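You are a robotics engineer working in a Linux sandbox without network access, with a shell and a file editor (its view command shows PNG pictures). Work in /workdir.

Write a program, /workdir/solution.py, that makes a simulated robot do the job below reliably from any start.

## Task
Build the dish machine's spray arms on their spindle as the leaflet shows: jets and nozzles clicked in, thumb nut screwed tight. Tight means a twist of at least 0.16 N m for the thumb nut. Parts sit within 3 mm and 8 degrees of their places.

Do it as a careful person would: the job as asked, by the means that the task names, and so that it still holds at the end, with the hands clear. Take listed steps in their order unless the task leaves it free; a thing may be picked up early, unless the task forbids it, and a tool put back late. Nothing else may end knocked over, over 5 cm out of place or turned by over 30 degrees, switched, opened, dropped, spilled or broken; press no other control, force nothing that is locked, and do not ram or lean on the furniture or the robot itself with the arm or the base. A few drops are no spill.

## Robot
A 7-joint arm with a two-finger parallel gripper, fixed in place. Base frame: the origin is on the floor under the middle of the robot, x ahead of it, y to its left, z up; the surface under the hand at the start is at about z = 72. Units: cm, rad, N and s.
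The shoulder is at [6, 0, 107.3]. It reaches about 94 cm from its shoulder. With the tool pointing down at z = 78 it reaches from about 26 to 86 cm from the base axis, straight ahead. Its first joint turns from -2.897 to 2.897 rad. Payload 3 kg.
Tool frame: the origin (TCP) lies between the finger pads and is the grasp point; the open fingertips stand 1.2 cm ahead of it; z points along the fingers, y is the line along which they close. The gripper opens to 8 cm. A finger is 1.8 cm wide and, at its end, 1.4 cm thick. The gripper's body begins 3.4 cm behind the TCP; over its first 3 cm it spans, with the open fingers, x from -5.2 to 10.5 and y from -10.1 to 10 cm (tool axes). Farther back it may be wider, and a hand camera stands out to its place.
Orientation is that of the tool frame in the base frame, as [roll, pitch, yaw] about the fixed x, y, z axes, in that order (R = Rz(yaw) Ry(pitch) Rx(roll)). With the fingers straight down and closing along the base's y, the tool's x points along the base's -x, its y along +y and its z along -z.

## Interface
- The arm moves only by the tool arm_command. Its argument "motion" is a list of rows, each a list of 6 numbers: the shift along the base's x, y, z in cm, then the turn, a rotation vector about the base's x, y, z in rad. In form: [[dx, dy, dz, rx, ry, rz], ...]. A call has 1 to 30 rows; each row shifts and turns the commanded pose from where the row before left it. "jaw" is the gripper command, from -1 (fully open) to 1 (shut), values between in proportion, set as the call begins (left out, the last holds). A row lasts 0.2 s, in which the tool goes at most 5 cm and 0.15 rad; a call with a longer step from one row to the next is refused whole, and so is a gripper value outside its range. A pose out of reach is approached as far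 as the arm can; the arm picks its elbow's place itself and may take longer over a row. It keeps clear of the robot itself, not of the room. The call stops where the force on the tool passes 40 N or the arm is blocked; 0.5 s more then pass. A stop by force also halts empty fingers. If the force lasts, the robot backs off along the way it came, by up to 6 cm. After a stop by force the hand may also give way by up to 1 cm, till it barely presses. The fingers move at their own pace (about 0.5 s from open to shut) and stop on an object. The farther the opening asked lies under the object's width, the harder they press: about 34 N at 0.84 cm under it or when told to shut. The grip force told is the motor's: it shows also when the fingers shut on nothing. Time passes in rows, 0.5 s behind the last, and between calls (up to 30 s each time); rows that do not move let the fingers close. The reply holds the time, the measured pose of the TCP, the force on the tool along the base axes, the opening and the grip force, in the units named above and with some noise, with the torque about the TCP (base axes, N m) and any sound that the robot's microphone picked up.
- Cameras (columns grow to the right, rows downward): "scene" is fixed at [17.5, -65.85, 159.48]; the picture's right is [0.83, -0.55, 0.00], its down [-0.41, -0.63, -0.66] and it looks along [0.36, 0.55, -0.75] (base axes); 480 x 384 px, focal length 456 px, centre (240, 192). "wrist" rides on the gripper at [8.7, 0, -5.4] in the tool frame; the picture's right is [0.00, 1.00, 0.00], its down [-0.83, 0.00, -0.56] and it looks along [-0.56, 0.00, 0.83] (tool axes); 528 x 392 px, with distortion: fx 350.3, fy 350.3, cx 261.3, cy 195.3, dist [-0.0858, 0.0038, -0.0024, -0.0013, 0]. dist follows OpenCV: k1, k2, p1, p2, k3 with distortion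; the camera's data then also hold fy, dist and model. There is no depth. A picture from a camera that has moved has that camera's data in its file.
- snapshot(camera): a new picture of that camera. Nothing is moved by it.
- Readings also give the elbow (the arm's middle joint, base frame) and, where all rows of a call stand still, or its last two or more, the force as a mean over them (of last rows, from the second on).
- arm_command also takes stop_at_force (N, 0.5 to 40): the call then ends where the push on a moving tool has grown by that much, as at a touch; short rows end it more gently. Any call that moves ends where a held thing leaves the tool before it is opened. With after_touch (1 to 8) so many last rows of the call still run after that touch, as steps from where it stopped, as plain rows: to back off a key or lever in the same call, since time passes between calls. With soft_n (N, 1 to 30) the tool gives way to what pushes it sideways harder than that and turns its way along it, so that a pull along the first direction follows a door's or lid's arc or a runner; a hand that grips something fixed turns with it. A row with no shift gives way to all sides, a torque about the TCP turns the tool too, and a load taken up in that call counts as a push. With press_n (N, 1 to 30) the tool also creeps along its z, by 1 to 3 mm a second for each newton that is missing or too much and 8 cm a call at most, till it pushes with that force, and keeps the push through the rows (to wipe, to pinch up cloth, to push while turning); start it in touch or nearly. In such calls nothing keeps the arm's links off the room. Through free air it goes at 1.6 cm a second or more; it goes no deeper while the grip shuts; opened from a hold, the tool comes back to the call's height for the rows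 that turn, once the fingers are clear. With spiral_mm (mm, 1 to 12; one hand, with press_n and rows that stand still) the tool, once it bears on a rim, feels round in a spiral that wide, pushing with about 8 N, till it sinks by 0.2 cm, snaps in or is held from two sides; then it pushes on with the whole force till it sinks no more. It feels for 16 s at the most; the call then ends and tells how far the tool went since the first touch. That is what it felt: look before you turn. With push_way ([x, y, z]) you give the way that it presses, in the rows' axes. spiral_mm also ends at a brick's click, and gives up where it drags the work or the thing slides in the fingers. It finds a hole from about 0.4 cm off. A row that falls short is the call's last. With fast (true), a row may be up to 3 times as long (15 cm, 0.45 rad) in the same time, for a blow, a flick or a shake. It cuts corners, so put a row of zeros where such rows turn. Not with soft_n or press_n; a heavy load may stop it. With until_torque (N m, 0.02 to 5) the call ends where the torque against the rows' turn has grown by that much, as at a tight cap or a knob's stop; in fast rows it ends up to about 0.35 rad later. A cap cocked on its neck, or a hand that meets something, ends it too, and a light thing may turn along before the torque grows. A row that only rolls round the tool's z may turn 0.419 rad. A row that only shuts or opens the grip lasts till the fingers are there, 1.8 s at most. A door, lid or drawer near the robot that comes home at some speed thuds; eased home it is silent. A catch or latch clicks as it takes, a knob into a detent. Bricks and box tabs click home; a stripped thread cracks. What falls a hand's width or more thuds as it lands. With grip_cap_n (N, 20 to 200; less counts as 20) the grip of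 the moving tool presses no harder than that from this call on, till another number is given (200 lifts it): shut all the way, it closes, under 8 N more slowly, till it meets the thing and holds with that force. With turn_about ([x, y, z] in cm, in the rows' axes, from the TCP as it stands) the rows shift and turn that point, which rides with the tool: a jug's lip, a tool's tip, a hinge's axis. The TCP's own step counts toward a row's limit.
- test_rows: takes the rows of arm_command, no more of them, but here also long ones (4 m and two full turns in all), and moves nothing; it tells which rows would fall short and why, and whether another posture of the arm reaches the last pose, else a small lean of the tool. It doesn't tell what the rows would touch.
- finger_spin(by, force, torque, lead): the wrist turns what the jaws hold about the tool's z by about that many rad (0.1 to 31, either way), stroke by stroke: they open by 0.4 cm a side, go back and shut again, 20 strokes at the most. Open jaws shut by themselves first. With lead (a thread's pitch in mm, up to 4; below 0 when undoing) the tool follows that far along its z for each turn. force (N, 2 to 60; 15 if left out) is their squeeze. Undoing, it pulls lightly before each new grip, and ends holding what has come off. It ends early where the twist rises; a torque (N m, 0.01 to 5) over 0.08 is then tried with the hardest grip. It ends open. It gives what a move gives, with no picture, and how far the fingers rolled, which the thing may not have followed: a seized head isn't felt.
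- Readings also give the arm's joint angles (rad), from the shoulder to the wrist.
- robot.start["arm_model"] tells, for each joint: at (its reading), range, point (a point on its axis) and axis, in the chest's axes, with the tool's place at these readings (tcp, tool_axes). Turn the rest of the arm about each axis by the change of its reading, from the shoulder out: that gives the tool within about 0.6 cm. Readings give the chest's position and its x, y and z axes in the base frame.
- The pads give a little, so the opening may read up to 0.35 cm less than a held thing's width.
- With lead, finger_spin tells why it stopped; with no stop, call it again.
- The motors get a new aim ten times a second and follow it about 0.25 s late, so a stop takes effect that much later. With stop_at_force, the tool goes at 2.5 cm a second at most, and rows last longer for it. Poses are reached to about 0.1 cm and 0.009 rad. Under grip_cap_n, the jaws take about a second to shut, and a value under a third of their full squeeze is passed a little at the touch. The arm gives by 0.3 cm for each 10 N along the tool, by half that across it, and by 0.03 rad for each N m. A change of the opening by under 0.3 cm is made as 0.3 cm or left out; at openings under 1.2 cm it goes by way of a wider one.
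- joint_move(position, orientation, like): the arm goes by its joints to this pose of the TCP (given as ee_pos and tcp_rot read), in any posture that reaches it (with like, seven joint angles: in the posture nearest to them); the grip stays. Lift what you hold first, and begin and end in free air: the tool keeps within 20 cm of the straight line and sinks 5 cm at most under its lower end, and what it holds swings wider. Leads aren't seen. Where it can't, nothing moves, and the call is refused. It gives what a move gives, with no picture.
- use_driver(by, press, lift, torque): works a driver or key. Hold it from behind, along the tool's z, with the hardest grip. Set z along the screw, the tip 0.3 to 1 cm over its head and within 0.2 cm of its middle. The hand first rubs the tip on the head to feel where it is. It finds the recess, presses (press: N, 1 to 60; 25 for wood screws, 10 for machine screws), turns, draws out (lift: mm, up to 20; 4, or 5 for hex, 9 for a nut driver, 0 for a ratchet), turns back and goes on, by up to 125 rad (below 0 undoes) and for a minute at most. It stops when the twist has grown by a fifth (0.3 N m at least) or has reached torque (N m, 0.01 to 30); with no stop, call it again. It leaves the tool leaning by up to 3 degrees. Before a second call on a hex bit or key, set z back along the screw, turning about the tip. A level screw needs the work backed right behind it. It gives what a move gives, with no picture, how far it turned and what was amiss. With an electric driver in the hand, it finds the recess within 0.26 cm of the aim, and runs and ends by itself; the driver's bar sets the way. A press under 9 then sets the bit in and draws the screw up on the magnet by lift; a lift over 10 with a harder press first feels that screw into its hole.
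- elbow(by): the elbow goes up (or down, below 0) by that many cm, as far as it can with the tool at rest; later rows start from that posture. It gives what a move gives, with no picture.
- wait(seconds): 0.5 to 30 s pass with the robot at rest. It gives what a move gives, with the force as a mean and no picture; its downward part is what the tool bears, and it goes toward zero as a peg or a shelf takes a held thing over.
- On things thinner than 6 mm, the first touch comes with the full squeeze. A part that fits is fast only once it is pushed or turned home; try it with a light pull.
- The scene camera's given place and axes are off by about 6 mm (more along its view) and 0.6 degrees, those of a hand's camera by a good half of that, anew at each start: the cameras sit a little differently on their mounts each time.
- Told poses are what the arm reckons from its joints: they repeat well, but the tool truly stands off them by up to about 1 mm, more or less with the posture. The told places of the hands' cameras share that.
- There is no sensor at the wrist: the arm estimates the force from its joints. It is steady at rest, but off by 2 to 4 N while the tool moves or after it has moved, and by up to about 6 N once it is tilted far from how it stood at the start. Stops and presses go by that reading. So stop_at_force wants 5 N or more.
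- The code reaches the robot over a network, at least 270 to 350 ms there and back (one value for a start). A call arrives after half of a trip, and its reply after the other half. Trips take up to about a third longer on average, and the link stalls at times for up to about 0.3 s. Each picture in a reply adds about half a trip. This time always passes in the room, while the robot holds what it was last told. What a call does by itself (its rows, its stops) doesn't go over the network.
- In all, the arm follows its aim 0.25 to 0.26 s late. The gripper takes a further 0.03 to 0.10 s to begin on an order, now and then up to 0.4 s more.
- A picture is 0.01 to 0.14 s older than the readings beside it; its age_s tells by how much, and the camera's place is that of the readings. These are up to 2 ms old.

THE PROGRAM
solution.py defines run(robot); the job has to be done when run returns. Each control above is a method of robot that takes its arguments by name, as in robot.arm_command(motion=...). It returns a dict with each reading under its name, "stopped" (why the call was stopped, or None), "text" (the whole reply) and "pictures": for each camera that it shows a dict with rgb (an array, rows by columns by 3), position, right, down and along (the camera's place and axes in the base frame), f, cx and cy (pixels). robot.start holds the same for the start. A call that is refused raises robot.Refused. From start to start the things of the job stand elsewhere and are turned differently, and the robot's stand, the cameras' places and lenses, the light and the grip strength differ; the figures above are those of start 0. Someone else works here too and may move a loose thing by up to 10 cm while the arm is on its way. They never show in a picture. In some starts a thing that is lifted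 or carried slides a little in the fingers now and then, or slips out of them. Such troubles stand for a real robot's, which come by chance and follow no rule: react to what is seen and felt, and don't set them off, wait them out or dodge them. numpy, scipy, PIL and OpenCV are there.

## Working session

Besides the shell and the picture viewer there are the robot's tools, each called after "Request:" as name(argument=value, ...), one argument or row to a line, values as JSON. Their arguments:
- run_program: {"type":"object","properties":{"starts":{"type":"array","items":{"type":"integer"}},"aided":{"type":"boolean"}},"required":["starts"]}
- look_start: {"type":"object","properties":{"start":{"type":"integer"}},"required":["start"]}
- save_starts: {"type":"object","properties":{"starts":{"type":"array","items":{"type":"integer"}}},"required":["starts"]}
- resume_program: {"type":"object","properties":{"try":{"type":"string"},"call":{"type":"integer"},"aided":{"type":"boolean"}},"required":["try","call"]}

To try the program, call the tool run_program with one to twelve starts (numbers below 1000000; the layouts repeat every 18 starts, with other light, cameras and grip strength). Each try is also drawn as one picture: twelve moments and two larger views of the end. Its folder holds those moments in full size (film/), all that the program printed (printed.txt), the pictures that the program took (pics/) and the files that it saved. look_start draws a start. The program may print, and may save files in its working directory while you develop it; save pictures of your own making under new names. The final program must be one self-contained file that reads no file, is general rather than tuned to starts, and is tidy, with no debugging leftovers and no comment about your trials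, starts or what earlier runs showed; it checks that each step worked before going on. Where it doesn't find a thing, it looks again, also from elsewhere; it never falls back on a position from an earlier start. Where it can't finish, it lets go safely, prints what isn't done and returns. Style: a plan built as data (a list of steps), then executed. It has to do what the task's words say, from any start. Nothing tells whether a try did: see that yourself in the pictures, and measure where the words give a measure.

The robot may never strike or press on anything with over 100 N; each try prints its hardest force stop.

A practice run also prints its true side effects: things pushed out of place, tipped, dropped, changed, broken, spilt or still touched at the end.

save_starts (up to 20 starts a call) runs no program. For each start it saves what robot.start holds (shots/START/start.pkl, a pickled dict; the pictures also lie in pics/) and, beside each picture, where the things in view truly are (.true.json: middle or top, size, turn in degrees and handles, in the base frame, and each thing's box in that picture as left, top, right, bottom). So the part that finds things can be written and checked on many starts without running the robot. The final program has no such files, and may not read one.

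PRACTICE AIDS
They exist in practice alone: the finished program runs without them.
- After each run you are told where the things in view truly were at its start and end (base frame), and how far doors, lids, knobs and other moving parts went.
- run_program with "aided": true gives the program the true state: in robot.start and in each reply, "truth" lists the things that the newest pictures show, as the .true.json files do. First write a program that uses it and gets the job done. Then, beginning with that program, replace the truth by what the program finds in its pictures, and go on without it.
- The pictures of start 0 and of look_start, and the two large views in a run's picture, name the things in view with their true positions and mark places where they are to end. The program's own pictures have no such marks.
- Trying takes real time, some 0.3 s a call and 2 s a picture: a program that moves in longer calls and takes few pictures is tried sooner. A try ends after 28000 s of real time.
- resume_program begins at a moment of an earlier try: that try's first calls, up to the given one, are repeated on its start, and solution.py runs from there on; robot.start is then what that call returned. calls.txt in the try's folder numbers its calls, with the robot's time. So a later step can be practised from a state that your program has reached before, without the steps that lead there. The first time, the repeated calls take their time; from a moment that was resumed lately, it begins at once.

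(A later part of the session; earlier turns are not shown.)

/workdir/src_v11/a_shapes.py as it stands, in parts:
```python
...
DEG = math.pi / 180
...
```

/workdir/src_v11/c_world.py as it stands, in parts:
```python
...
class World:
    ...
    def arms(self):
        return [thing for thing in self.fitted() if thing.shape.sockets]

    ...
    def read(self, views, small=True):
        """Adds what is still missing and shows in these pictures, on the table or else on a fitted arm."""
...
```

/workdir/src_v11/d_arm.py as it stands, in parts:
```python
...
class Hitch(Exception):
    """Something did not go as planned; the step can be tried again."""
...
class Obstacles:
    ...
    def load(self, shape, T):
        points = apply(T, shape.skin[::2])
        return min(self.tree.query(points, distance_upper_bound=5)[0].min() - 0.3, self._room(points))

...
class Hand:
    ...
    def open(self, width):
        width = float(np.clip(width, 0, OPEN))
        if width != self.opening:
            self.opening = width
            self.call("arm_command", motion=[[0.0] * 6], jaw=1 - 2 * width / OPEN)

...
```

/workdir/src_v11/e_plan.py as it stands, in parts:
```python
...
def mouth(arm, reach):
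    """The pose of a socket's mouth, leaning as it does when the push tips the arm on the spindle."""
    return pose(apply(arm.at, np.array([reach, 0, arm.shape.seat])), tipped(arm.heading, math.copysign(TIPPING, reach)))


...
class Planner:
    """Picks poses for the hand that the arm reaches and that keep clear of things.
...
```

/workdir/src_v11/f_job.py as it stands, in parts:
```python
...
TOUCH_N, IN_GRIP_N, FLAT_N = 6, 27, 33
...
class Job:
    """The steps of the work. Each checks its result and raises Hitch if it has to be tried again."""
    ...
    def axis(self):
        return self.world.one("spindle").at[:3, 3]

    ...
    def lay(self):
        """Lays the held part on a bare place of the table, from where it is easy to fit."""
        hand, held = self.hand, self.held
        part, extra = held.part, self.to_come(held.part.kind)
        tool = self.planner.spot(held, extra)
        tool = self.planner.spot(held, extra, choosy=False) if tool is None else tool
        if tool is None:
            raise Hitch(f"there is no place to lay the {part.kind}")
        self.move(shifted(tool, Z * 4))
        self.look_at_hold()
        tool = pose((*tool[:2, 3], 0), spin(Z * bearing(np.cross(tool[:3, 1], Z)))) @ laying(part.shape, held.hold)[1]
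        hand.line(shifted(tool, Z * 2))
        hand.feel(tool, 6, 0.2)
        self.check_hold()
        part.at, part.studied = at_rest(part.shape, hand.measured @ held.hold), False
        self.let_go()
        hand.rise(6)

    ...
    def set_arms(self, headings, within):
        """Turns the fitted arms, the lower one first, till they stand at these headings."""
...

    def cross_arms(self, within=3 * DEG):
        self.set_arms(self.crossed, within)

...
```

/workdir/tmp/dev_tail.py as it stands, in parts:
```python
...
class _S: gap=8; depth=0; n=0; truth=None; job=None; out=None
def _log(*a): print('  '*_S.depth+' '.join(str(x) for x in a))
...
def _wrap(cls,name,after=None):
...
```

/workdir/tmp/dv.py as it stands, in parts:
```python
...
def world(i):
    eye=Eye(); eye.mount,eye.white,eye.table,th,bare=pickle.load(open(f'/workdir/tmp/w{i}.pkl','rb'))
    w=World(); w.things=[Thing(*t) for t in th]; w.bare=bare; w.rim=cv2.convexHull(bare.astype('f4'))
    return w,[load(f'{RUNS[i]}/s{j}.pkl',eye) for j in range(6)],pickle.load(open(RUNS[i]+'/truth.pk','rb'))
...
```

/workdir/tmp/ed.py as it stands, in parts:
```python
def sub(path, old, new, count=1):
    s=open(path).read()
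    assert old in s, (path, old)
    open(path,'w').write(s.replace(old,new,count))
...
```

```bash
cd /workdir; cat tmp/build.py tmp/hk23.py; ls runs | tail -15; cat runs/073_start461/printed.txt 2>/dev/null | head -30
```

```text
"""usage: build.py [final] | [dev] [save] [resume RUN NNN] [call N] [hook file]"""
import sys,glob,base64,re
a=sys.argv[1:]
s=''.join(open(f).read() for f in sorted(glob.glob('/workdir/src/[a-z]_*.py')))
if 'final' not in a:
    r=None;n=0
    if 'resume' in a:
        d=glob.glob('/workdir/runs/'+a[a.index('resume')+1]+'*')[0]; n=int(a[a.index('resume')+2]); r=f'{d}/ck{n:03d}.pkl'
        if 'call' in a: n=int(a[a.index('call')+1])
        else: n=max(int(l.split()[0]) for l in open(d+'/calls.txt') if l.split()[0].isdigit() and int(l.split()[0])<=n and 'snapshot' not in l)
        print('try',d.split('/')[-1],'call',n)
    s+=f"\nSAVE={'save' in a}\nRESUME={base64.b64encode(open(r,'rb').read()) if r else None!r}\nRESUME_N={n}\n"
    s+=open('/workdir/tmp/dev_tail.py').read().replace('DEV_HOOK',open(a[a.index('hook')+1]).read() if 'hook' in a else '')
compile(s,'solution.py','exec')
open('/workdir/solution.py','w').write(s); print(len(s.split('\n')),'lines')
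for _n in ('confirm','let_down','start_nut'): _wrap(Job,_n)
_wrap(Job,'spin_nut',lambda s,r,*a:r)
Job.make_bed=lambda s,k:None
Job.top=property(lambda s:TABLE+SHOULDER)
Job.crossed=property(lambda s:np.zeros(1))
_arms=World.arms
def start_nut(self):
    hand=self.hand
    self.fetch('nut'); tool=self.over_tip()
    if MODE=='drop' and not getattr(_S,'dropped',0):
        _S.dropped=1; _log('TEST: letting go')
        hand.feel(shifted(tool,0.3*Z),8,0.2); hand.open(4.4); hand.rise(2.0); hand.open(0); self.check_hold()
    self.feel_in(tool,0.9,0.15)
    hand.turn_nut(2*math.pi,TIGHT_NM,LEAD_MM); self.let_down(); hand.rise(3)
Job.start_nut=start_nut
_tn=Hand.turn_nut
def turn_nut(self,*a):
    r=_tn(self,*a); self.look(); _log('EXP',self.measured[:3,3],[(t['centre'],t['tilt']) for t in _S.truth if 'nut' in t['name']],r); return r
Hand.turn_nut=turn_nut
def again(self):
    _log('TEST: again'); self.screw()
def undo(self):
    _log('TEST: undo'); self.unscrew(self.world.one('nut'))
def drop(self):
    global MODE
    _log('TEST: undo+drop'); self.unscrew(self.world.one('nut')); MODE='drop'
Job.again=again; Job.undo=undo; Job.drop=drop; MODE=''
PLAN=PLAN[:2]+[PLAN[-2],('again',again),('undo',undo),PLAN[-2],('drop',drop),PLAN[-2]]
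def away(self):
    _log('TEST: nut laid aside but believed on the spindle')
    nut=self.world.one('nut'); self.unscrew(nut); self.lay(); self.held=None
    nut.at,nut.fitted=self.on_spindle(self.top),True
Job.away=away
PLAN=PLAN[:3]+[('away',away),PLAN[2]]
071_start316
071_start454
072_start454
073_start461
073_start462
073_start463
073_start464
073_start465
073_start466
073_start467
073_start468
073_start469
073_start470
073_start471
073_start472
Hitch: the fingers have no room over the red jet
Hitch: the fingers have no room over the red jet
Hitch: the fingers have no room over the red jet
Hitch: the fingers have no room over the red jet
Hitch: the fingers have no room over the red jet
Hitch: the fingers have no room over the red jet
Hitch: the fingers have no room over the red jet
Hitch: the fingers have no room over the red jet
Not done: first red jet in an outer socket; second red jet in an outer socket; second blue jet in an inner socket; spacer on the spindle; rinse arm on the spindle; first nozzle in the rinse arm; second nozzle in the rinse arm; third nozzle in the rinse arm; fourth nozzle in the rinse arm; arms crossed; washer on the spindle; thumb nut screwed tight; arms still crossed
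```

```bash
cd /workdir; cat tmp/ed.py; grep -n "def place" -A14 src/c_world.py; grep -n "def riders" -A4 src/c_world.py; grep -n "def follow_arms" -A32 src/c_world.py; grep -n "def follow_stem" -A30 src/c_world.py; sed -n 1,80p tmp/dev_tail.py
```

```text
def sub(path, old, new, count=1):
    s=open(path).read()
    assert old in s, (path, old)
    open(path,'w').write(s.replace(old,new,count))
def cut(path, start, end, new):
    s=open(path).read(); i=s.index(start); j=s.index(end,i) if end else len(s)
    open(path,'w').write(s[:i]+new+s[j:])
A,B,C,D,E,F=['/workdir/src/'+n for n in ('a_shapes.py','b_vision.py','c_world.py','d_arm.py','e_plan.py','f_job.py')]
160:    def place(self, thing, at):
161-        """Notes a thing's new pose, and that of the parts fitted to it."""
162-        change = at @ inv(thing.at)
163-        for rider in self.riders(thing) + [thing]:
164-            rider.at = change @ rider.at
165-
166-    @contextlib.contextmanager
167-    def supposing(self, moves):
168-        """For a while, takes things to be at other poses."""
169-        before = [(thing, thing.at) for thing in self.things]
170-        try:
171-            for thing, at in moves:
172-                self.place(thing, at)
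173-            yield
174-        finally:
152:    def riders(self, arm):
153-        return [thing for thing in self.things if thing.host is arm]
154-
155-    def stance(self, arm, heading, side=0):
156-        """The pose of a fitted arm: level, or with one end tipped down as far as the play of its hub allows."""
291:    def follow_arms(self, views, held=()):
292-        """Finds how the fitted arms, which spin freely and can tip a little, stand now."""
293-        for arm in sorted(self.arms(), key=lambda thing: -thing.rest):
294-            showing = [view.without(held) for view in views if view.overlooks(arm.shape, arm.at)]
295-            arm.score = 0.0
296-            if showing:
297-                self._follow_arm(arm, showing)
298-
299-    def _follow_arm(self, arm, views):
300-        clear = [view.without(self.over(arm.at[2, 3])) for view in views]
301-
302-        def refined(headings):
303-            fits = [fit(clear, arm.shape, self.stance(arm, heading, side), [0.1, 0.1, 0.08, 0.006, 0.006, 0.1],
304-                        [(0.5, False)] + FINE) for heading in headings for side in (0, 1, -1)]
305-            return [(edge_score(clear, arm.shape, at) - 0.5 * tilt_of(at), at) for at in fits]
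306-
307-        def filled(at):
308-            return sum(paint_score(views, rider.shape, at @ inv(arm.at) @ rider.at, rider.colour)
309-                       for rider in self.riders(arm))
310-        arm.score, at = max(refined([arm.heading]), key=FIRST)
311-        if arm.score < 0.5:
312-            headings = [heading for heading in arm.heading + np.arange(-90, 90, 2) * DEG
313-                        if any(view.overlooks(arm.shape, self.stance(arm, heading)) for view in views)]
314-            headings.sort(key=lambda heading: -edge_score(views, arm.shape, self.stance(arm, heading)))
315-            arm.score, at = max([(arm.score + 0.08, at)] + refined(headings[:4]), key=FIRST)
316-        if norm(turn_between(arm.at, at)) > 20 * DEG and filled(at @ HALF_TURN) > filled(at) + 0.4:
317-            at = at @ HALF_TURN
318-        if arm.score > 0.35:
319-            self.place(arm, at)
320-
321-    def follow_stem(self, part, reach, views, clicked):
322-        """Finds how a part stands in a socket: how deep, and leaning which way. False if it isn't surely there."""
323-        arm, end = part.host, part.shape.low * Z
321:    def follow_stem(self, part, reach, views, clicked):
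322-        """Finds how a part stands in a socket: how deep, and leaning which way. False if it isn't surely there."""
323-        arm, end = part.host, part.shape.low * Z
324-        views = [view.without([rider for rider in self.riders(arm) if rider is not part]) for view in views]
325-        leans = [0 * X] + [level(k * math.pi / 3) * 9 * DEG for k in range(6)]
326-        stances = [(0.35, lean) for lean in leans] + [(depth, 0 * X) for depth in (0.0, 0.15, 0.6, -end[2])]
327-        found = []
328-        for depth, lean in stances:
329-            start = arm.at @ pose((reach, 0, arm.shape.seat - depth), spin(lean)) @ pose(-end)
330-            at = fit(views, part.shape, start, [0.03, 0.03, 0.1, 0.06, 0.06, 1e-3], ROUGH[2:] + FINE, part.colour,
331-                     pivot=end)
332-            found.append((agreement(views, part.shape, at, part.colour) + 0.12 * (clicked and depth == -end[2]), at))
333-        part.score, at = max(found, key=FIRST)
334-        if part.score > self.SURE:
335-            part.at = at
336-        if len(views) < 2 or part.score < self.SURE:
337-            return part.score > self.CLEAR
338-        loose = self.identify(views, part.kind, part.middle)
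339-        return loose is None or loose.score < part.score + 0.15
340-
341-    def identify(self, views, kind, seed, known=None):
342-        """The best pose of a small part near the seed, out of all the ways it may lie."""
343-        shape, colour, _ = KINDS[kind]
344-        views = nearest_views(views, seed)
345-        if not views:
346-            return None
347-        paint = None if kind == "nut" else colour
348-        rough = [(reach, bool(paint)) for reach, _ in ROUGH]
349-        floor = self.ground(seed[None, :2], seed[2])[0]
350-        starts = [] if known is None else [known]
351-        for axes in guesses(shape):


# ===== dev tail =====
import re, sys as _sys, pickle as _pk, time as _time, traceback as _tb
np.set_printoptions(suppress=True, linewidth=220, precision=2)
_NAME={'arm bearing':'bearing','arm spacer':'spacer','thrust washer':'washer','rinse nozzle':'nozzle','thumb nut':'nut','nozzle rack':'rack','jet rack':'rack','spray arm leaflet':'leaflet'}
class _S: gap=8; depth=0; n=0; truth=None; job=None; out=None
def _log(*a): print('  '*_S.depth+' '.join(str(x) for x in a))
def _tr(thing,at=None):
    c=[t for t in (_S.truth or []) if _NAME.get(t['name'],t['name'])==thing.kind]
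    m=thing.middle if at is None else apply(at,thing.shape.middle)
    s=f'{thing.kind}@{m} tilt={tilt_of(thing.at if at is None else at)/DEG:.0f} s={thing.score:.2f}'
    if thing.shape.sockets: s+=f' yaw={bearing((thing.at if at is None else at)[:3,0])/DEG:.1f}'
    if not c: return s
    t=min(c,key=lambda t:norm(m-t['centre']))
    return s+f" | err={m-t['centre']} ttilt={t['tilt']} tyaw={t['yaw']}"
class _Proxy:
    def __init__(s,r): s._r=r; s.start=r.start; s.Refused=r.Refused
    def __getattr__(s,name):
        def f(**k):
            _S.n+=1
            r=getattr(s._r,name)(**k)
            extra=[l[:230] for l in r['text'].split('\n') if not l.startswith(('time','ee_pos','tcp_rot','contact','moment','finger_gap','grasp_f','joint','elbow:','chest','mean force','truth'))]
            if name=='snapshot':
                _S.truth=r.get('truth')
                if SAVE: _pk.dump(dict(pic=r['pictures']['wrist'],gap=_S.gap,truth=_S.truth),open(f'v{_S.n:03d}.pkl','wb'))
                _log(f'#{_S.n} snapshot')
            else:
                _S.gap=r['finger_gap']
                kk={a:(len(b) if a=='motion' else np.round(b,2)) for a,b in k.items()}
                _log(f"#{_S.n} {name[:6]} {kk} t={r['time']} p={r['ee_pos']} F={r['contact_force']} gap={r['finger_gap']}",(f"M={r['moment']}" if name=='finger_spin' else ''),(r['stopped'] or '')[:200].split(': the force on the tool changed')[0],[e for e in extra if not e.startswith('stopped')] or '')
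            return r
        return f
def _wrap(cls,name,after=None):
    f=getattr(cls,name)
    def g(self,*a,**k):
        t=_time.process_time()
        if cls is Job and name not in ('slide_in','right_stem','plan_grip','look_at_hold','sits','clicked_in'): _log('>',name,*[_tr(x) if isinstance(x,Thing) else x for x in a if not isinstance(x,(np.ndarray,list))])
        if cls is Job: _S.depth+=1
        try:
            r=f(self,*a,**k)
            if after: _log('=',name,after(self,r,*a),f'({_time.process_time()-t:.1f}s)')
            return r
        except Hitch as h:
            if cls is Job: _log('!! HITCH',name,h)
            raise
        finally:
            if cls is Job: _S.depth-=1
    setattr(cls,name,g); g.__name__=name
def _hold(h): return f'o={h[:3,3]} pitch={hand_pitch(h)/DEG:.1f} y={h[1,2]:.2f}'
def _tool(T): return 'None' if T is None else f'{T[:3,3]} head={bearing(np.cross(T[:3,1],Z))/DEG:.0f} pitch={math.atan2(-T[2,0],-T[2,2])/DEG:.0f}'
def _last(s,r,*a): return '; '.join(_tr(t) for t in s.world.fitted() if t.kind==(a[0] if a else 'nut'))
_wrap(Job,'survey',lambda s,r:'\n'.join(_tr(t) for t in s.world.things))
_wrap(Job,'measure_spindle',lambda s,r:f'{s.axis} heading {s.heading/DEG:.1f} leaflet {bearing(s.world.one("leaflet").at[:3,1])/DEG:.1f}')
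for _n in ('shove','make_room','take','lay','study','turn','cross_arms','recover','uncover','clear_round','set_arms','unscrew'): _wrap(Job,_n)
_wrap(Job,'sits',lambda s,r,p,*v:f'{r} '+_tr(p))
_wrap(Job,'set_in'); _wrap(Job,'slide_in',lambda s,r,*a:f'depth={r:.2f} z'+_zs()); _wrap(Job,'press_home'); _wrap(Job,'straighten'); _wrap(Job,'clicked_in',lambda s,r,p,reach,*a:f'{r} '+_lean(p,reach)+' TRUTH '+_state(s.hand))
def _lean(p,reach):
    l=inv(p.host.at)@p.at; return f"in={p.host.shape.seat-apply(l,p.shape.low*Z)[2]:.2f} lean r{l[0,2]*np.sign(reach)/DEG:.0f} t{l[1,2]*np.sign(reach)/DEG:.0f} s={p.score:.2f}"
_wrap(World,'follow_stem',lambda s,r,p,reach,v,c:f'{r} '+_lean(p,reach))
def _state(hand):
    if not _S.truth: return ''
    p=hand.measured[:3,3]
    c=[x for x in _S.truth if x['name'] in('rinse nozzle','red jet','blue jet')]
    if not c: return ''
    n=min(c,key=lambda x:norm(p-x['centre'])); noz=n['name']=='rinse nozzle'
    a=[x for x in _S.truth if x['name']==('rinse arm' if noz else 'wash arm')]
    if not a: return ''
    a=a[0]; y=a['yaw']*DEG; v=np.array(n['centre'])-a['centre']; r=v@level(y)
    deep=(83.67 if noz else 79.6)-n['centre'][2]-a['tilt']*DEG*(abs(r)-1.4)
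    return f"t{n['tilt']} a{a['tilt']} y{a['yaw']:.0f} r{abs(r):.2f} tan{np.sign(r)*v@level(y+math.pi/2):.2f} in{deep:.2f}"
def _spy(name):
    f=getattr(Hand,name)
    def g(self,*a,**k):
        r=f(self,*a,**k); who=_sys._getframe(1).f_code.co_name
        if who in('set_in','push_in','press_home','slide_in','straighten') and _S.truth:
            self.look(); _log('TRUTH',who,name,a[-1] if name=='bear_down' else a[1],_state(self),'SNAP' if self.snapped else '',f"F{self.push:.0f}",_zs() if name=='bear_down' else '')
        return r
    setattr(Hand,name,g)
_spy('feel'); _spy('bear_down')
```

```bash
cd /workdir; python - <<'E'
import glob,json,math
for d in sorted(glob.glob('shots/*'),key=lambda p:int(p.split('/')[-1]))[:18]:
    fs=glob.glob(d+'/**/*scene*.true.json',recursive=True)
    if not fs: print(d,'none'); continue
    t=json.load(open(fs[0]))
    t=t if isinstance(t,list) else t.get('things',t)
    for x in t:
        if 'spindle' in x['name'] or 'sump' in x['name']:
            c=x.get('centre') or x.get('top')
            print(d,x['name'],c,round(math.hypot(c[0],c[1]),1))
E
```

```text
(no output)
```

```bash
cd /workdir; python - <<'E'
exec(open('tmp/ed.py').read())
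sub(F,'''        if tool is None:
            raise Hitch(f"the fingers have no room over the {part.kind}")
        return tool
''','''        if tool is None:
            if part.host:
                self.bring_nearer(part)
            raise Hitch(f"the hand did not get over the {part.kind}")
        return tool
''')
sub(F,'''    def cross_arms(self, within=3 * DEG):
''','''    def bring_nearer(self, part):
        """Turns the arm that carries a part so that the part comes nearer to the robot."""
        turn = -math.copysign(40 * DEG, self.axis @ np.cross(Z, part.middle - self.axis))
        self.set_arms([arm.heading + (turn if arm is part.host else 0) for arm in self.world.arms()], 8 * DEG)

    def cross_arms(self, within=3 * DEG):
''')
E
cat > tmp/hk24.py <<'E'
_wrap(Job,'bring_nearer')
_pi=Job.push_in
_S.weak=set()
def push_in(self,arm,reach):
    global IN_GRIP_N
    far=norm(mouth(arm,reach)[:2,3])
    key=(arm.kind,reach)
    weak=abs(reach)>10 and far>norm(self.axis[:2]) and key not in _S.weak
    _log('TEST far',round(far,1),'weak',weak)
    if weak: _S.weak.add(key); IN_GRIP_N=6
    try: return _pi(self,arm,reach)
    finally: IN_GRIP_N=27
Job.push_in=push_in
_ab=Planner.above
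_S.denied=set()
def above(self,part,*a):
    r=_ab(self,part,*a)
    if r is not None and part.kind=='nozzle' and 'nozzle' not in _S.denied:
        _S.denied.add('nozzle'); _log('TEST: denied'); return None
    return r
Planner.above=above
E
python tmp/build.py dev hook tmp/hk24.py; python tmp/undef.py | grep -v "unused local"; sed -n 80,140p tmp/dev_tail.py
```

```text
2666 lines
undefined self top
undefined part top
unused globals {'RESUME', 'RESUME_N', 'run', 'SAVE'}
unused methods []
long lines []
_spy('feel'); _spy('bear_down')
_fo=Hand.follow
def _follow(self,*a,**k):
    r=_fo(self,*a,**k)
    if _sys._getframe(1).f_code.co_name=='slide_in': _S.zs=_S.__dict__.get('zs','')+f' {100*(self.measured-self.aim)[2,3]:.0f}'
    if _sys._getframe(1).f_code.co_name=='bear_down': _S.zs=_S.__dict__.get('zs','')+f' {self.push:.0f}'
    return r
Hand.follow=_follow
def _zs():
    z=_S.__dict__.get('zs',''); _S.zs=''; return z
_wrap(Job,'right_stem',lambda s,r,*a:(s.hand.look(),_log('TRUTH righted',r,_state(s.hand)))[1] if _S.truth else r)
_wrap(Job,'over_socket',lambda s,r,*a:_tool(r)+f' ERR rel={wrap(bearing(r[:3,2])-bearing(s.axis-r[:3,3]))/DEG:.0f}')
_wrap(Job,'over_tip',lambda s,r,*a:_tool(r)+f' ERR {(s.hand.measured-r)[:3,3]}')
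for _n in ('thread','slip_on','plug','screw'): _wrap(Job,_n)
_wrap(Job,'_read',lambda s,r,*a:s.world.missing())
_wrap(Job,'look_at_hold',lambda s,r:_hold(s.held.hold)+' '+_tr(s.held.part,r[1].at))
_wrap(World,'recognise',lambda s,r,t,v:f'{r} '+_tr(t))
_wrap(World,'follow_arms',lambda s,r,*a:'; '.join(re.sub(r'@.*?tilt=\d+','',_tr(t),1) for t in s.arms()))
_wrap(Job,'plan_grip',lambda s,r,*a:r and f'{_tool(r.tool)} {_hold(r.hold)} c={r.cost:.1f} w={r.width} op={r.opening:.1f}')
_wrap(Planner,'spot',lambda s,r,*a:_tool(r))
_wrap(Planner,'working_arms',lambda s,r:[round(bearing(t.at[:3,0])/DEG) for t in r])
DEV_HOOK
PLAN=[(n,getattr(Job,f.__name__),*a) for n,f,*a in PLAN]
def _checkpoint(i,f):
    def g(job,*a):
        _S.job=job
        st={k:v for k,v in job.__dict__.items() if k not in('hand','planner')}
        class P(_pk.Pickler):
            def reducer_override(s,o):
                if type(o).__name__ in('Thing','World','Grip','Eye'): return (dict,(),None,None,iter([('__cls',type(o).__name__)]+list(o.__dict__.items())))
                return NotImplemented
        P(open(f'ck{_S.n:03d}.pkl','wb')).dump((i,st,job.hand.eye,job.hand.aim,job.hand.opening))
        _log(f'===== step {i} {PLAN[i][0]} after call {_S.n} cpu={_time.process_time():.0f}')
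        return f(job,*a)
    return g
PLAN=[(n,_checkpoint(i,f),*a) for i,(n,f,*a) in enumerate(PLAN)]
def _revive(o,memo):
    if id(o) in memo: return memo[id(o)]
    if isinstance(o,dict) and '__cls' in o:
        x=memo[id(o)]=object.__new__(globals()[o['__cls']]); x.__dict__.update({k:_revive(v,memo) for k,v in o.items() if k!='__cls'}); return x
    if isinstance(o,dict): return {k:_revive(v,memo) for k,v in o.items()}
    if isinstance(o,list): return [_revive(v,memo) for v in o]
    if isinstance(o,tuple): return tuple(_revive(v,memo) for v in o)
    return o
_run=run
def run(robot):
    global PLAN
    out=_sys.stdout; _sys.stdout=open('log.txt','w',buffering=1); _S.depth=0; _S.n=0
    try:
        if RESUME:
            import base64
            i,st,eye,aim,op=_revive(_pk.loads(base64.b64decode(RESUME)),{})
            def init(self,robot):
                self.standing=None; self.__dict__.update(st); self.hand=Hand(robot); self.hand.eye=eye; self.hand.aim=aim; self.hand.opening=op; self.planner=Planner(self.hand,self.world)
            Job.__init__=init; _S.n=RESUME_N
            full=PLAN; PLAN=[(n,(lambda *a:None) if k<i else f,*a) for k,(n,f,*a) in enumerate(full)]
        _run(_Proxy(robot))
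    except Exception:
        print('CRASH',_tb.format_exc())
    _sys.stdout.close(); _sys.stdout=out
    L=open('log.txt').read().split('\n')
```

Request:
run_program(
  starts=[461],
  aided=true,
)

```text
start 461: the program ran to its end; ended at 1925 s after 881 calls; force stops 1, the hardest at 46 N; side effects: none; picture: runs/074_start461/film.png
truly, at the start (base frame, cm): arm bearing middle [85.6, -2.3, 72.5], turned 83.0 degrees; wash arm middle [82.9, 28.6, 73.2], turned -110.0 degrees; arm spacer middle [67.7, 8.8, 75.0], turned -5.0 degrees; rinse arm middle [84.6, -28.6, 73.0], turned -67.0 degrees; thrust washer middle [67.0, -33.9, 74.8], turned -101.0 degrees; red jet middle [90.4, 1.0, 73.0], turned 86.0 degrees; blue jet middle [61.4, 35.4, 73.0], turned 43.0 degrees; blue jet middle [71.9, 32.0, 73.0], turned -27.0 degrees; red jet middle [59.3, 3.5, 73.0], turned -142.0 degrees; rinse nozzle middle [73.5, 4.6, 72.7], turned 148.0 degrees; rinse nozzle middle [69.6, -12.7, 72.7], turned 104.0 degrees; rinse nozzle middle [61.7, -8.7, 72.7], turned -26.0 degrees; rinse nozzle middle [69.7, -38.8, 72.7], turned 86.0 degrees; thumb nut middle [80.9, -25.4, 73.2], turned 6.0 degrees; jet rack middle [64.3, 17.3, 73.2], turned -88.0 degrees
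truly, at the end (base frame, cm): wash arm middle [76.6, -6.0, 77.7], turned -89.0 degrees; arm spacer middle [76.6, -6.0, 80.0], turned 142.0 degrees; rinse arm middle [76.5, -6.0, 82.1], turned -178.0 degrees; thrust washer middle [76.4, -6.0, 83.3], turned -71.0 degrees; red jet middle [76.3, 6.5, 78.6], turned 12.0 degrees; blue jet middle [76.7, -12.5, 78.6], turned 16.0 degrees; blue jet middle [76.4, 0.5, 78.6], turned 2.0 degrees; red jet middle [76.8, -18.5, 78.6], turned -89.0 degrees; rinse nozzle middle [65.5, -6.3, 82.9], turned 172.0 degrees; rinse nozzle middle [82.0, -5.9, 82.9], turned 61.0 degrees; rinse nozzle middle [71.0, -6.2, 82.9], turned 91.0 degrees; rinse nozzle middle [87.5, -5.7, 82.9], turned 79.0 degrees; thumb nut middle [76.5, -6.0, 84.4], turned 14.0 degrees; jet rack middle [64.3, 17.3, 73.2], turned -88.0 degrees; spray arm leaflet middle [105.4, 1.9, 85.3], turned -94.0 degrees; nozzle rack middle [65.0, -29.5, 73.3], turned -101.0 degrees
Hitch: the hand did not get over the red jet
Hitch: the hand did not get over the nozzle
Hitch: the nozzle did not click in
The spray arms are built.
```

```bash
cd /workdir; grep -n "TEST\|HITCH\|bring_nearer\|> turn\|set_arms\|press_home\|clicked_in\|=====\|stopped\|force" runs/074_start461/log.txt | grep -v "stop_at_force" | cut -c1-220 | head -120
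```

```text
1:===== step 0 find the parts after call 0 cpu=1
33:===== step 1 measure the spindle after call 12 cpu=35
40:===== step 2 clear the space round the spindle after call 16 cpu=36
196:===== step 3 bearing on the spindle after call 106 cpu=85
232:===== step 4 wash arm on the spindle after call 125 cpu=90
286:===== step 5 first blue jet in an inner socket after call 160 cpu=96
336:    TEST far 81.5 weak False
360:    = clicked_in True in=0.99 lean r-0 t0 s=0.95 TRUTH t0 a0 y132 r6.52 tan-0.08 in1.00 (0.4s)
361:===== step 6 first red jet in an outer socket after call 204 cpu=101
414:    TEST far 68.2 weak False
437:    = clicked_in True in=0.98 lean r-0 t0 s=0.95 TRUTH t0 a0 y133 r12.53 tan-0.06 in1.00 (0.3s)
438:===== step 7 second red jet in an outer socket after call 250 cpu=106
487:    TEST far 86.3 weak True
506:    = clicked_in False in=0.95 lean r-1 t2 s=0.83 TRUTH t0 a0 y133 r12.45 tan0.01 in0.90 (0.4s)
507:  > press_home red jet@[ 85.04 -15.13  78.54] tilt=2 s=0.83 | err=[ 0.04 -0.03 -0.16] ttilt=0 tyaw=-126.0 12.5
508:    > bring_nearer red jet@[ 85.04 -15.13  78.54] tilt=2 s=0.83 | err=[ 0.04 -0.03 -0.16] ttilt=0 tyaw=-126.0
509:      > set_arms 0.13962634015954636
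514:        > turn wash arm@[76.39 -6.05 77.66] tilt=0 s=0.70 yaw=-47.1 | err=[-0.11 -0.05 -0.04] ttilt=0 tyaw=133.0 -0.69647953832024
526:    !! HITCH press_home the hand did not get over the red jet
527:  !! HITCH plug the hand did not get over the red jet
530:===== step 7 second red jet in an outer socket after call 301 cpu=112
535:    = clicked_in False in=0.93 lean r2 t1 s=0.75 TRUTH t0 a0 y94 r12.53 tan-0.07 in1.00 (0.3s)
536:  > press_home red jet@[ 77.32 -18.6   78.64] tilt=2 s=0.75 | err=[-0.08 -0.2  -0.06] ttilt=0 tyaw=-165.0 12.5
542:      = clicked_in False in=0.94 lean r1 t1 s=0.82 TRUTH t0 a0 y94 r12.43 tan-0.07 in0.90 (0.3s)
547:      = clicked_in False in=0.81 lean r-2 t1 s=0.82 TRUTH t0 a0 y94 r12.43 tan-0.07 in0.90 (0.3s)
552:    TRUTH press_home feel 6 t4 a3 y94 r12.53 tan0.03 in0.92  F3 
558:    TRUTH press_home bear_down 33 t4 a4 y94 r12.53 tan0.03 in0.82 SNAP F22  8 12 16 22
564:    TRUTH press_home bear_down 6 t4 a4 y94 r12.53 tan0.03 in0.82 SNAP F7  14 9 8 7
570:      = clicked_in True in=1.03 lean r-1 t0 s=0.95 TRUTH t0 a0 y94 r12.53 tan-0.07 in1.00 (0.3s)
571:===== step 8 second blue jet in an inner socket after call 324 cpu=114
625:    TEST far 76.1 weak False
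651:    = clicked_in False in=0.93 lean r-0 t-1 s=0.81 TRUTH t0 a0 y93 r6.41 tan0.06 in0.90 (0.3s)
652:  > press_home blue jet@[76.07  0.41 78.57] tilt=1 s=0.81 | err=[-0.03  0.01 -0.13] ttilt=0 tyaw=-161.0 -6.5
658:      = clicked_in False in=0.86 lean r-1 t0 s=0.81 TRUTH t0 a0 y93 r6.41 tan0.06 in0.90 (0.3s)
663:      = clicked_in False in=0.88 lean r-0 t0 s=0.78 TRUTH t0 a0 y93 r6.41 tan0.06 in0.90 (0.3s)
668:    TRUTH press_home feel 6 t3 a3 y93 r6.51 tan0.06 in0.83  F1 
674:    TRUTH press_home bear_down 33 t4 a4 y93 r6.51 tan-0.04 in0.94 SNAP F21  7 12 17 21
679:    TRUTH press_home bear_down 6 t4 a4 y93 r6.51 tan0.06 in0.94 SNAP F8  14 9 8
685:      = clicked_in True in=0.98 lean r0 t-0 s=0.90 TRUTH t0 a0 y94 r6.52 tan0.05 in1.00 (0.3s)
686:===== step 9 spacer on the spindle after call 395 cpu=121
722:===== step 10 rinse arm on the spindle after call 414 cpu=126
728:        > set_arms (np.float64(0.3428273791545209),) 0.10471975511965978
732:          > turn wash arm@[76.41 -6.1  77.69] tilt=0 s=0.66 yaw=-86.0 | err=[-0.09 -0.   -0.01] ttilt=0 tyaw=94.0 -1.2982131445509442
783:===== step 11 first nozzle in the rinse arm after call 449 cpu=133
789:        > set_arms (np.float64(-1.3883821441044963), -2.42989076667626) 0.10471975511965978
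793:          > turn wash arm@[76.5  -6.01 77.68] tilt=0 s=0.76 yaw=-159.6 | err=[ 0.1  -0.01 -0.02] ttilt=0 tyaw=20.0 -1.7446960015853228
808:          > turn rinse arm@[76.45 -6.06 82.01] tilt=0 s=0.76 yaw=-55.3 | err=[-0.05 -0.06 -0.09] ttilt=0 tyaw=-55.0 -1.4653701785691426
875:    TEST far 73.1 weak False
900:    = clicked_in False in=0.31 lean r-5 t-2 s=0.82 TRUTH t6 a0 y-137 r5.45 tan-0.02 in0.27 (0.3s)
901:  > press_home nozzle@[72.5  -9.64 83.26] tilt=6 s=0.82 | err=[ 0.   -0.04 -0.14] ttilt=6 tyaw=132.0 5.5
902:    TEST: denied
903:    > bring_nearer nozzle@[72.5  -9.64 83.26] tilt=6 s=0.82 | err=[ 0.   -0.04 -0.14] ttilt=6 tyaw=132.0
904:      > set_arms 0.13962634015954636
909:        > turn rinse arm@[76.51 -5.96 82.02] tilt=0 s=0.73 yaw=-137.0 | err=[ 0.01 -0.06 -0.08] ttilt=0 tyaw=-137.0 -0.697476326668443
921:    !! HITCH press_home the hand did not get over the nozzle
922:  !! HITCH plug the hand did not get over the nozzle
926:===== step 11 first nozzle in the rinse arm after call 542 cpu=142
931:    = clicked_in False in=0.25 lean r-4 t-2 s=0.83 TRUTH t6 a0 y-177 r5.40 tan-0.18 in0.27 (0.3s)
932:  > press_home nozzle@[71.06 -6.31 83.31] tilt=4 s=0.83 | err=[-0.04 -0.11 -0.09] ttilt=6 tyaw=91.0 5.5
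938:      = clicked_in False in=0.14 lean r-3 t-4 s=0.81 TRUTH t6 a0 y-177 r5.40 tan-0.18 in0.27 (0.3s)
943:      = clicked_in False in=0.35 lean r-6 t-4 s=0.77 TRUTH t6 a0 y-177 r5.40 tan-0.18 in0.27 (0.3s)
948:    TRUTH press_home feel 6 t5 a4 y-177 r5.40 tan-0.08 in0.29  F2 
952:    #556 arm_co {'motion': 2} t=1158.9 p=[71.26, -6.17, 84.94] F=[-2.2, -0.9, -0.1] gap=0.0  stopped in row 2: the force on the tool passed its limit at 46 N (the readings are from after the stop); the commanded pose
954:    TRUTH press_home bear_down 33 t3 a4 y-178 r5.50 tan0.01 in0.78 SNAP F2  8 13 18 2
956:    TRUTH press_home bear_down 6 t3 a4 y-178 r5.50 tan0.01 in0.78 SNAP F2 
961:      = clicked_in True in=0.71 lean r1 t0 s=0.89 TRUTH t1 a0 y-178 r5.50 tan0.01 in0.77 (0.4s)
962:===== step 12 second nozzle in the rinse arm after call 560 cpu=143
965:    > set_arms 0.06981317007977318
970:      > turn wash arm@[76.52 -6.05 77.71] tilt=0 s=0.70 yaw=100.5 | err=[ 0.02 -0.05  0.01] ttilt=0 tyaw=-79.0 0.522464876493526
982:      > turn rinse arm@[76.49 -6.04 82.02] tilt=0 s=0.70 yaw=-150.2 | err=[-0.01 -0.04 -0.08] ttilt=0 tyaw=-150.0 0.1855799459966736
1090:    TEST far 84.8 weak True
1106:    = clicked_in False in=-0.03 lean r-3 t-1 s=0.85 TRUTH t3 a0 y-139 r10.99 tan-0.01 in-0.03 (0.3s)
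1107:  > press_home nozzle@[84.74  1.02 83.58] tilt=3 s=0.85 | err=[-0.06 -0.08 -0.12] ttilt=3 tyaw=120.0 -11.0
1113:      = clicked_in False in=0.11 lean r-0 t-0 s=0.77 TRUTH t3 a0 y-139 r10.99 tan-0.01 in-0.03 (0.2s)
1118:      = clicked_in False in=0.08 lean r-1 t-0 s=0.76 TRUTH t3 a0 y-139 r10.99 tan-0.01 in-0.03 (0.2s)
1123:    TRUTH press_home feel 6 t4 a5 y-139 r10.92 tan-0.09 in0.04  F2 
1131:    TRUTH press_home bear_down 33 t3 a6 y-139 r10.99 tan-0.01 in0.87 SNAP F17  6 9 13 14 18 17
1136:    TRUTH press_home bear_down 6 t2 a5 y-139 r10.98 tan0.13 in0.93 SNAP F8  12 10 8
1142:      = clicked_in False in=0.21 lean r-6 t-1 s=0.81 TRUTH t2 a0 y-139 r10.98 tan0.13 in0.77 (0.2s)
1143:    !! HITCH press_home the nozzle did not click in
1144:  !! HITCH plug the nozzle did not click in
1148:===== step 12 second nozzle in the rinse arm after call 677 cpu=157
1153:    = clicked_in True in=0.78 lean r-2 t0 s=0.91 TRUTH t2 a0 y-139 r10.98 tan0.13 in0.77 (0.2s)
1154:===== step 13 third nozzle in the rinse arm after call 678 cpu=158
1207:    TEST far 69.5 weak False
1233:    = clicked_in False in=0.58 lean r1 t0 s=0.85 TRUTH t0 a0 y-139 r10.92 tan-0.09 in0.67 (0.3s)
1234:  > press_home nozzle@[ 68.11 -13.2   83.03] tilt=1 s=0.85 | err=[-0.09 -0.1   0.03] ttilt=0 tyaw=-149.0 11.0
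1241:      = clicked_in False in=0.60 lean r2 t-0 s=0.81 TRUTH t0 a0 y-139 r10.92 tan-0.09 in0.67 (0.3s)
1246:      = clicked_in False in=0.47 lean r4 t-1 s=0.77 TRUTH t0 a0 y-139 r10.92 tan-0.09 in0.67 (0.3s)
1251:    TRUTH press_home feel 6 t4 a4 y-139 r11.06 tan-0.08 in0.70  F0 
1255:    TRUTH press_home bear_down 33 t5 a5 y-139 r10.99 tan-0.01 in0.83 SNAP F6  6 6
1257:    TRUTH press_home bear_down 6 t5 a5 y-139 r10.99 tan-0.01 in0.83 SNAP F6 
1263:      = clicked_in True in=0.74 lean r2 t-1 s=0.90 TRUTH t1 a0 y-140 r11.00 tan0.04 in0.77 (0.3s)
1264:===== step 14 fourth nozzle in the rinse arm after call 744 cpu=162
1320:    TEST far 80.6 weak False
1343:    = clicked_in True in=0.72 lean r-1 t-2 s=0.96 TRUTH t2 a0 y-138 r5.52 tan0.01 in0.77 (0.3s)
1344:===== step 15 arms crossed after call 793 cpu=167
1346:  > set_arms 0.05235987755982989
1351:    > turn wash arm@[76.41 -5.96 77.7 ] tilt=0 s=0.73 yaw=130.2 | err=[0.01 0.04 0.  ] ttilt=0 tyaw=-50.0 -0.6999191505346638
1363:    > turn rinse arm@[76.5  -6.08 82.01] tilt=0 s=0.58 yaw=-175.5 | err=[-0.    0.02 -0.09] ttilt=0 tyaw=-175.0 -0.07684752001068063
1375:===== step 16 washer on the spindle after call 816 cpu=169
1411:===== step 17 thumb nut screwed tight after call 835 cpu=172
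1456:  #861 finger {'by': np.float64(6.28), 'force': np.int64(15), 'torque': np.float64(0.3), 'lead': np.float64(1.25)} t=1761.8 p=[76.48, -5.93, 85.65] F=[-1.7, -2.1, -2.2] gap=5.05 M=[0.27, -0.2, 0.12]  ['stops so far:
1463:  #868 finger {'by': np.float64(13.0), 'force': np.int64(15), 'torque': np.float64(0.3), 'lead': np.float64(1.25)} t=1822.8 p=[76.49, -6.02, 85.0] F=[-1.4, -1.0, -3.0] gap=5.05 M=[0.17, -0.09, 0.12]  ['stops so far:
1467:  #872 finger {'by': np.float64(13.0), 'force': np.int64(15), 'torque': np.float64(0.3), 'lead': np.float64(1.25)} t=1886.6 p=[76.48, -6.02, 84.81] F=[0.1, 0.0, -2.1] gap=5.05 M=[0.07, 0.02, 0.11]  ['stops so far: 1
1471:  #876 finger {'by': np.float64(13.0), 'force': np.int64(15), 'torque': np.float64(0.3), 'lead': np.float64(1.25)} t=1917.3 p=[76.48, -6.0, 85.06] F=[0.5, -1.3, -1.0] gap=5.09 M=[0.25, 0.07, 0.09] the twist at the w
1477:===== step 18 arms still crossed after call 879 cpu=177
1479:  > set_arms 0.10471975511965978
```

View /workdir/runs/074_start461/film.png

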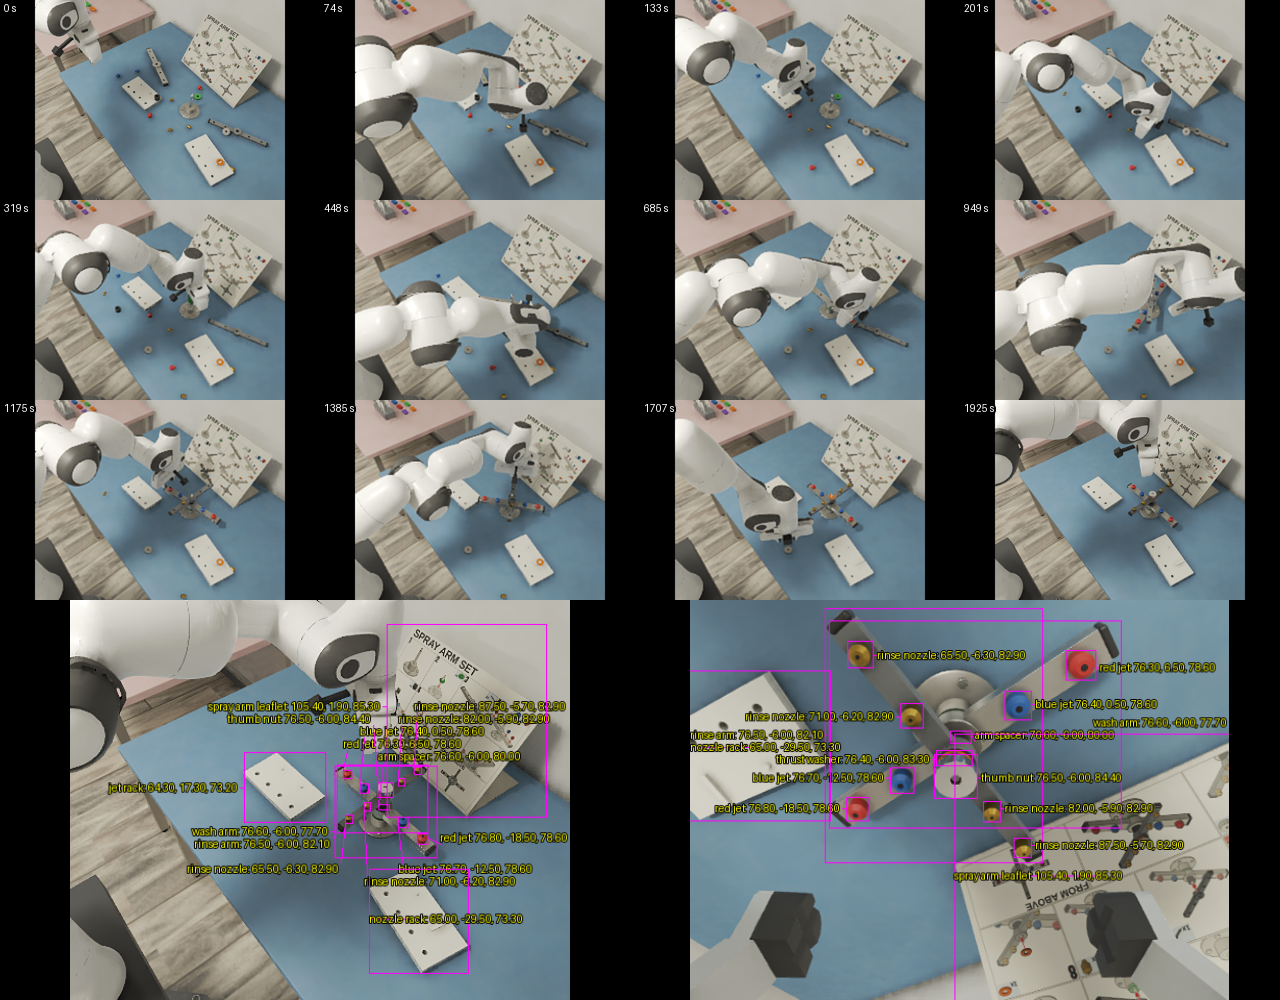

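```bash
cd /workdir; python tmp/build.py final; python tmp/undef.py | grep -v "unused local"; cp solution.py final_075.py; rm -rf src_v12; cp -r src src_v12; diff final_073.py solution.py; grep -n "truth\|open(\"\|open('\|TEST" solution.py | head
```

```text
2500 lines
undefined self top
undefined part top
unused globals {'run'}
unused methods []
long lines []
2100a2101,2105
>     def bring_nearer(self, part):
>         """Turns the arm that carries a part so that the part comes nearer to the robot."""
>         turn = -math.copysign(40 * DEG, self.axis @ np.cross(Z, part.middle - self.axis))
>         self.set_arms([arm.heading + (turn if arm is part.host else 0) for arm in self.world.arms()], 8 * DEG)
> 
2337c2342,2344
<             raise Hitch(f"the fingers have no room over the {part.kind}")
---
>             if part.host:
>                 self.bring_nearer(part)
>             raise Hitch(f"the hand did not get over the {part.kind}")
1339:SIDEWAYS, FLATTEST = -75 * DEG, -82.5 * DEG
1426:        return np.where((proud > 0.1) & (cost < 0.7) & (pitch > FLATTEST - lenient), cost, np.inf)
```

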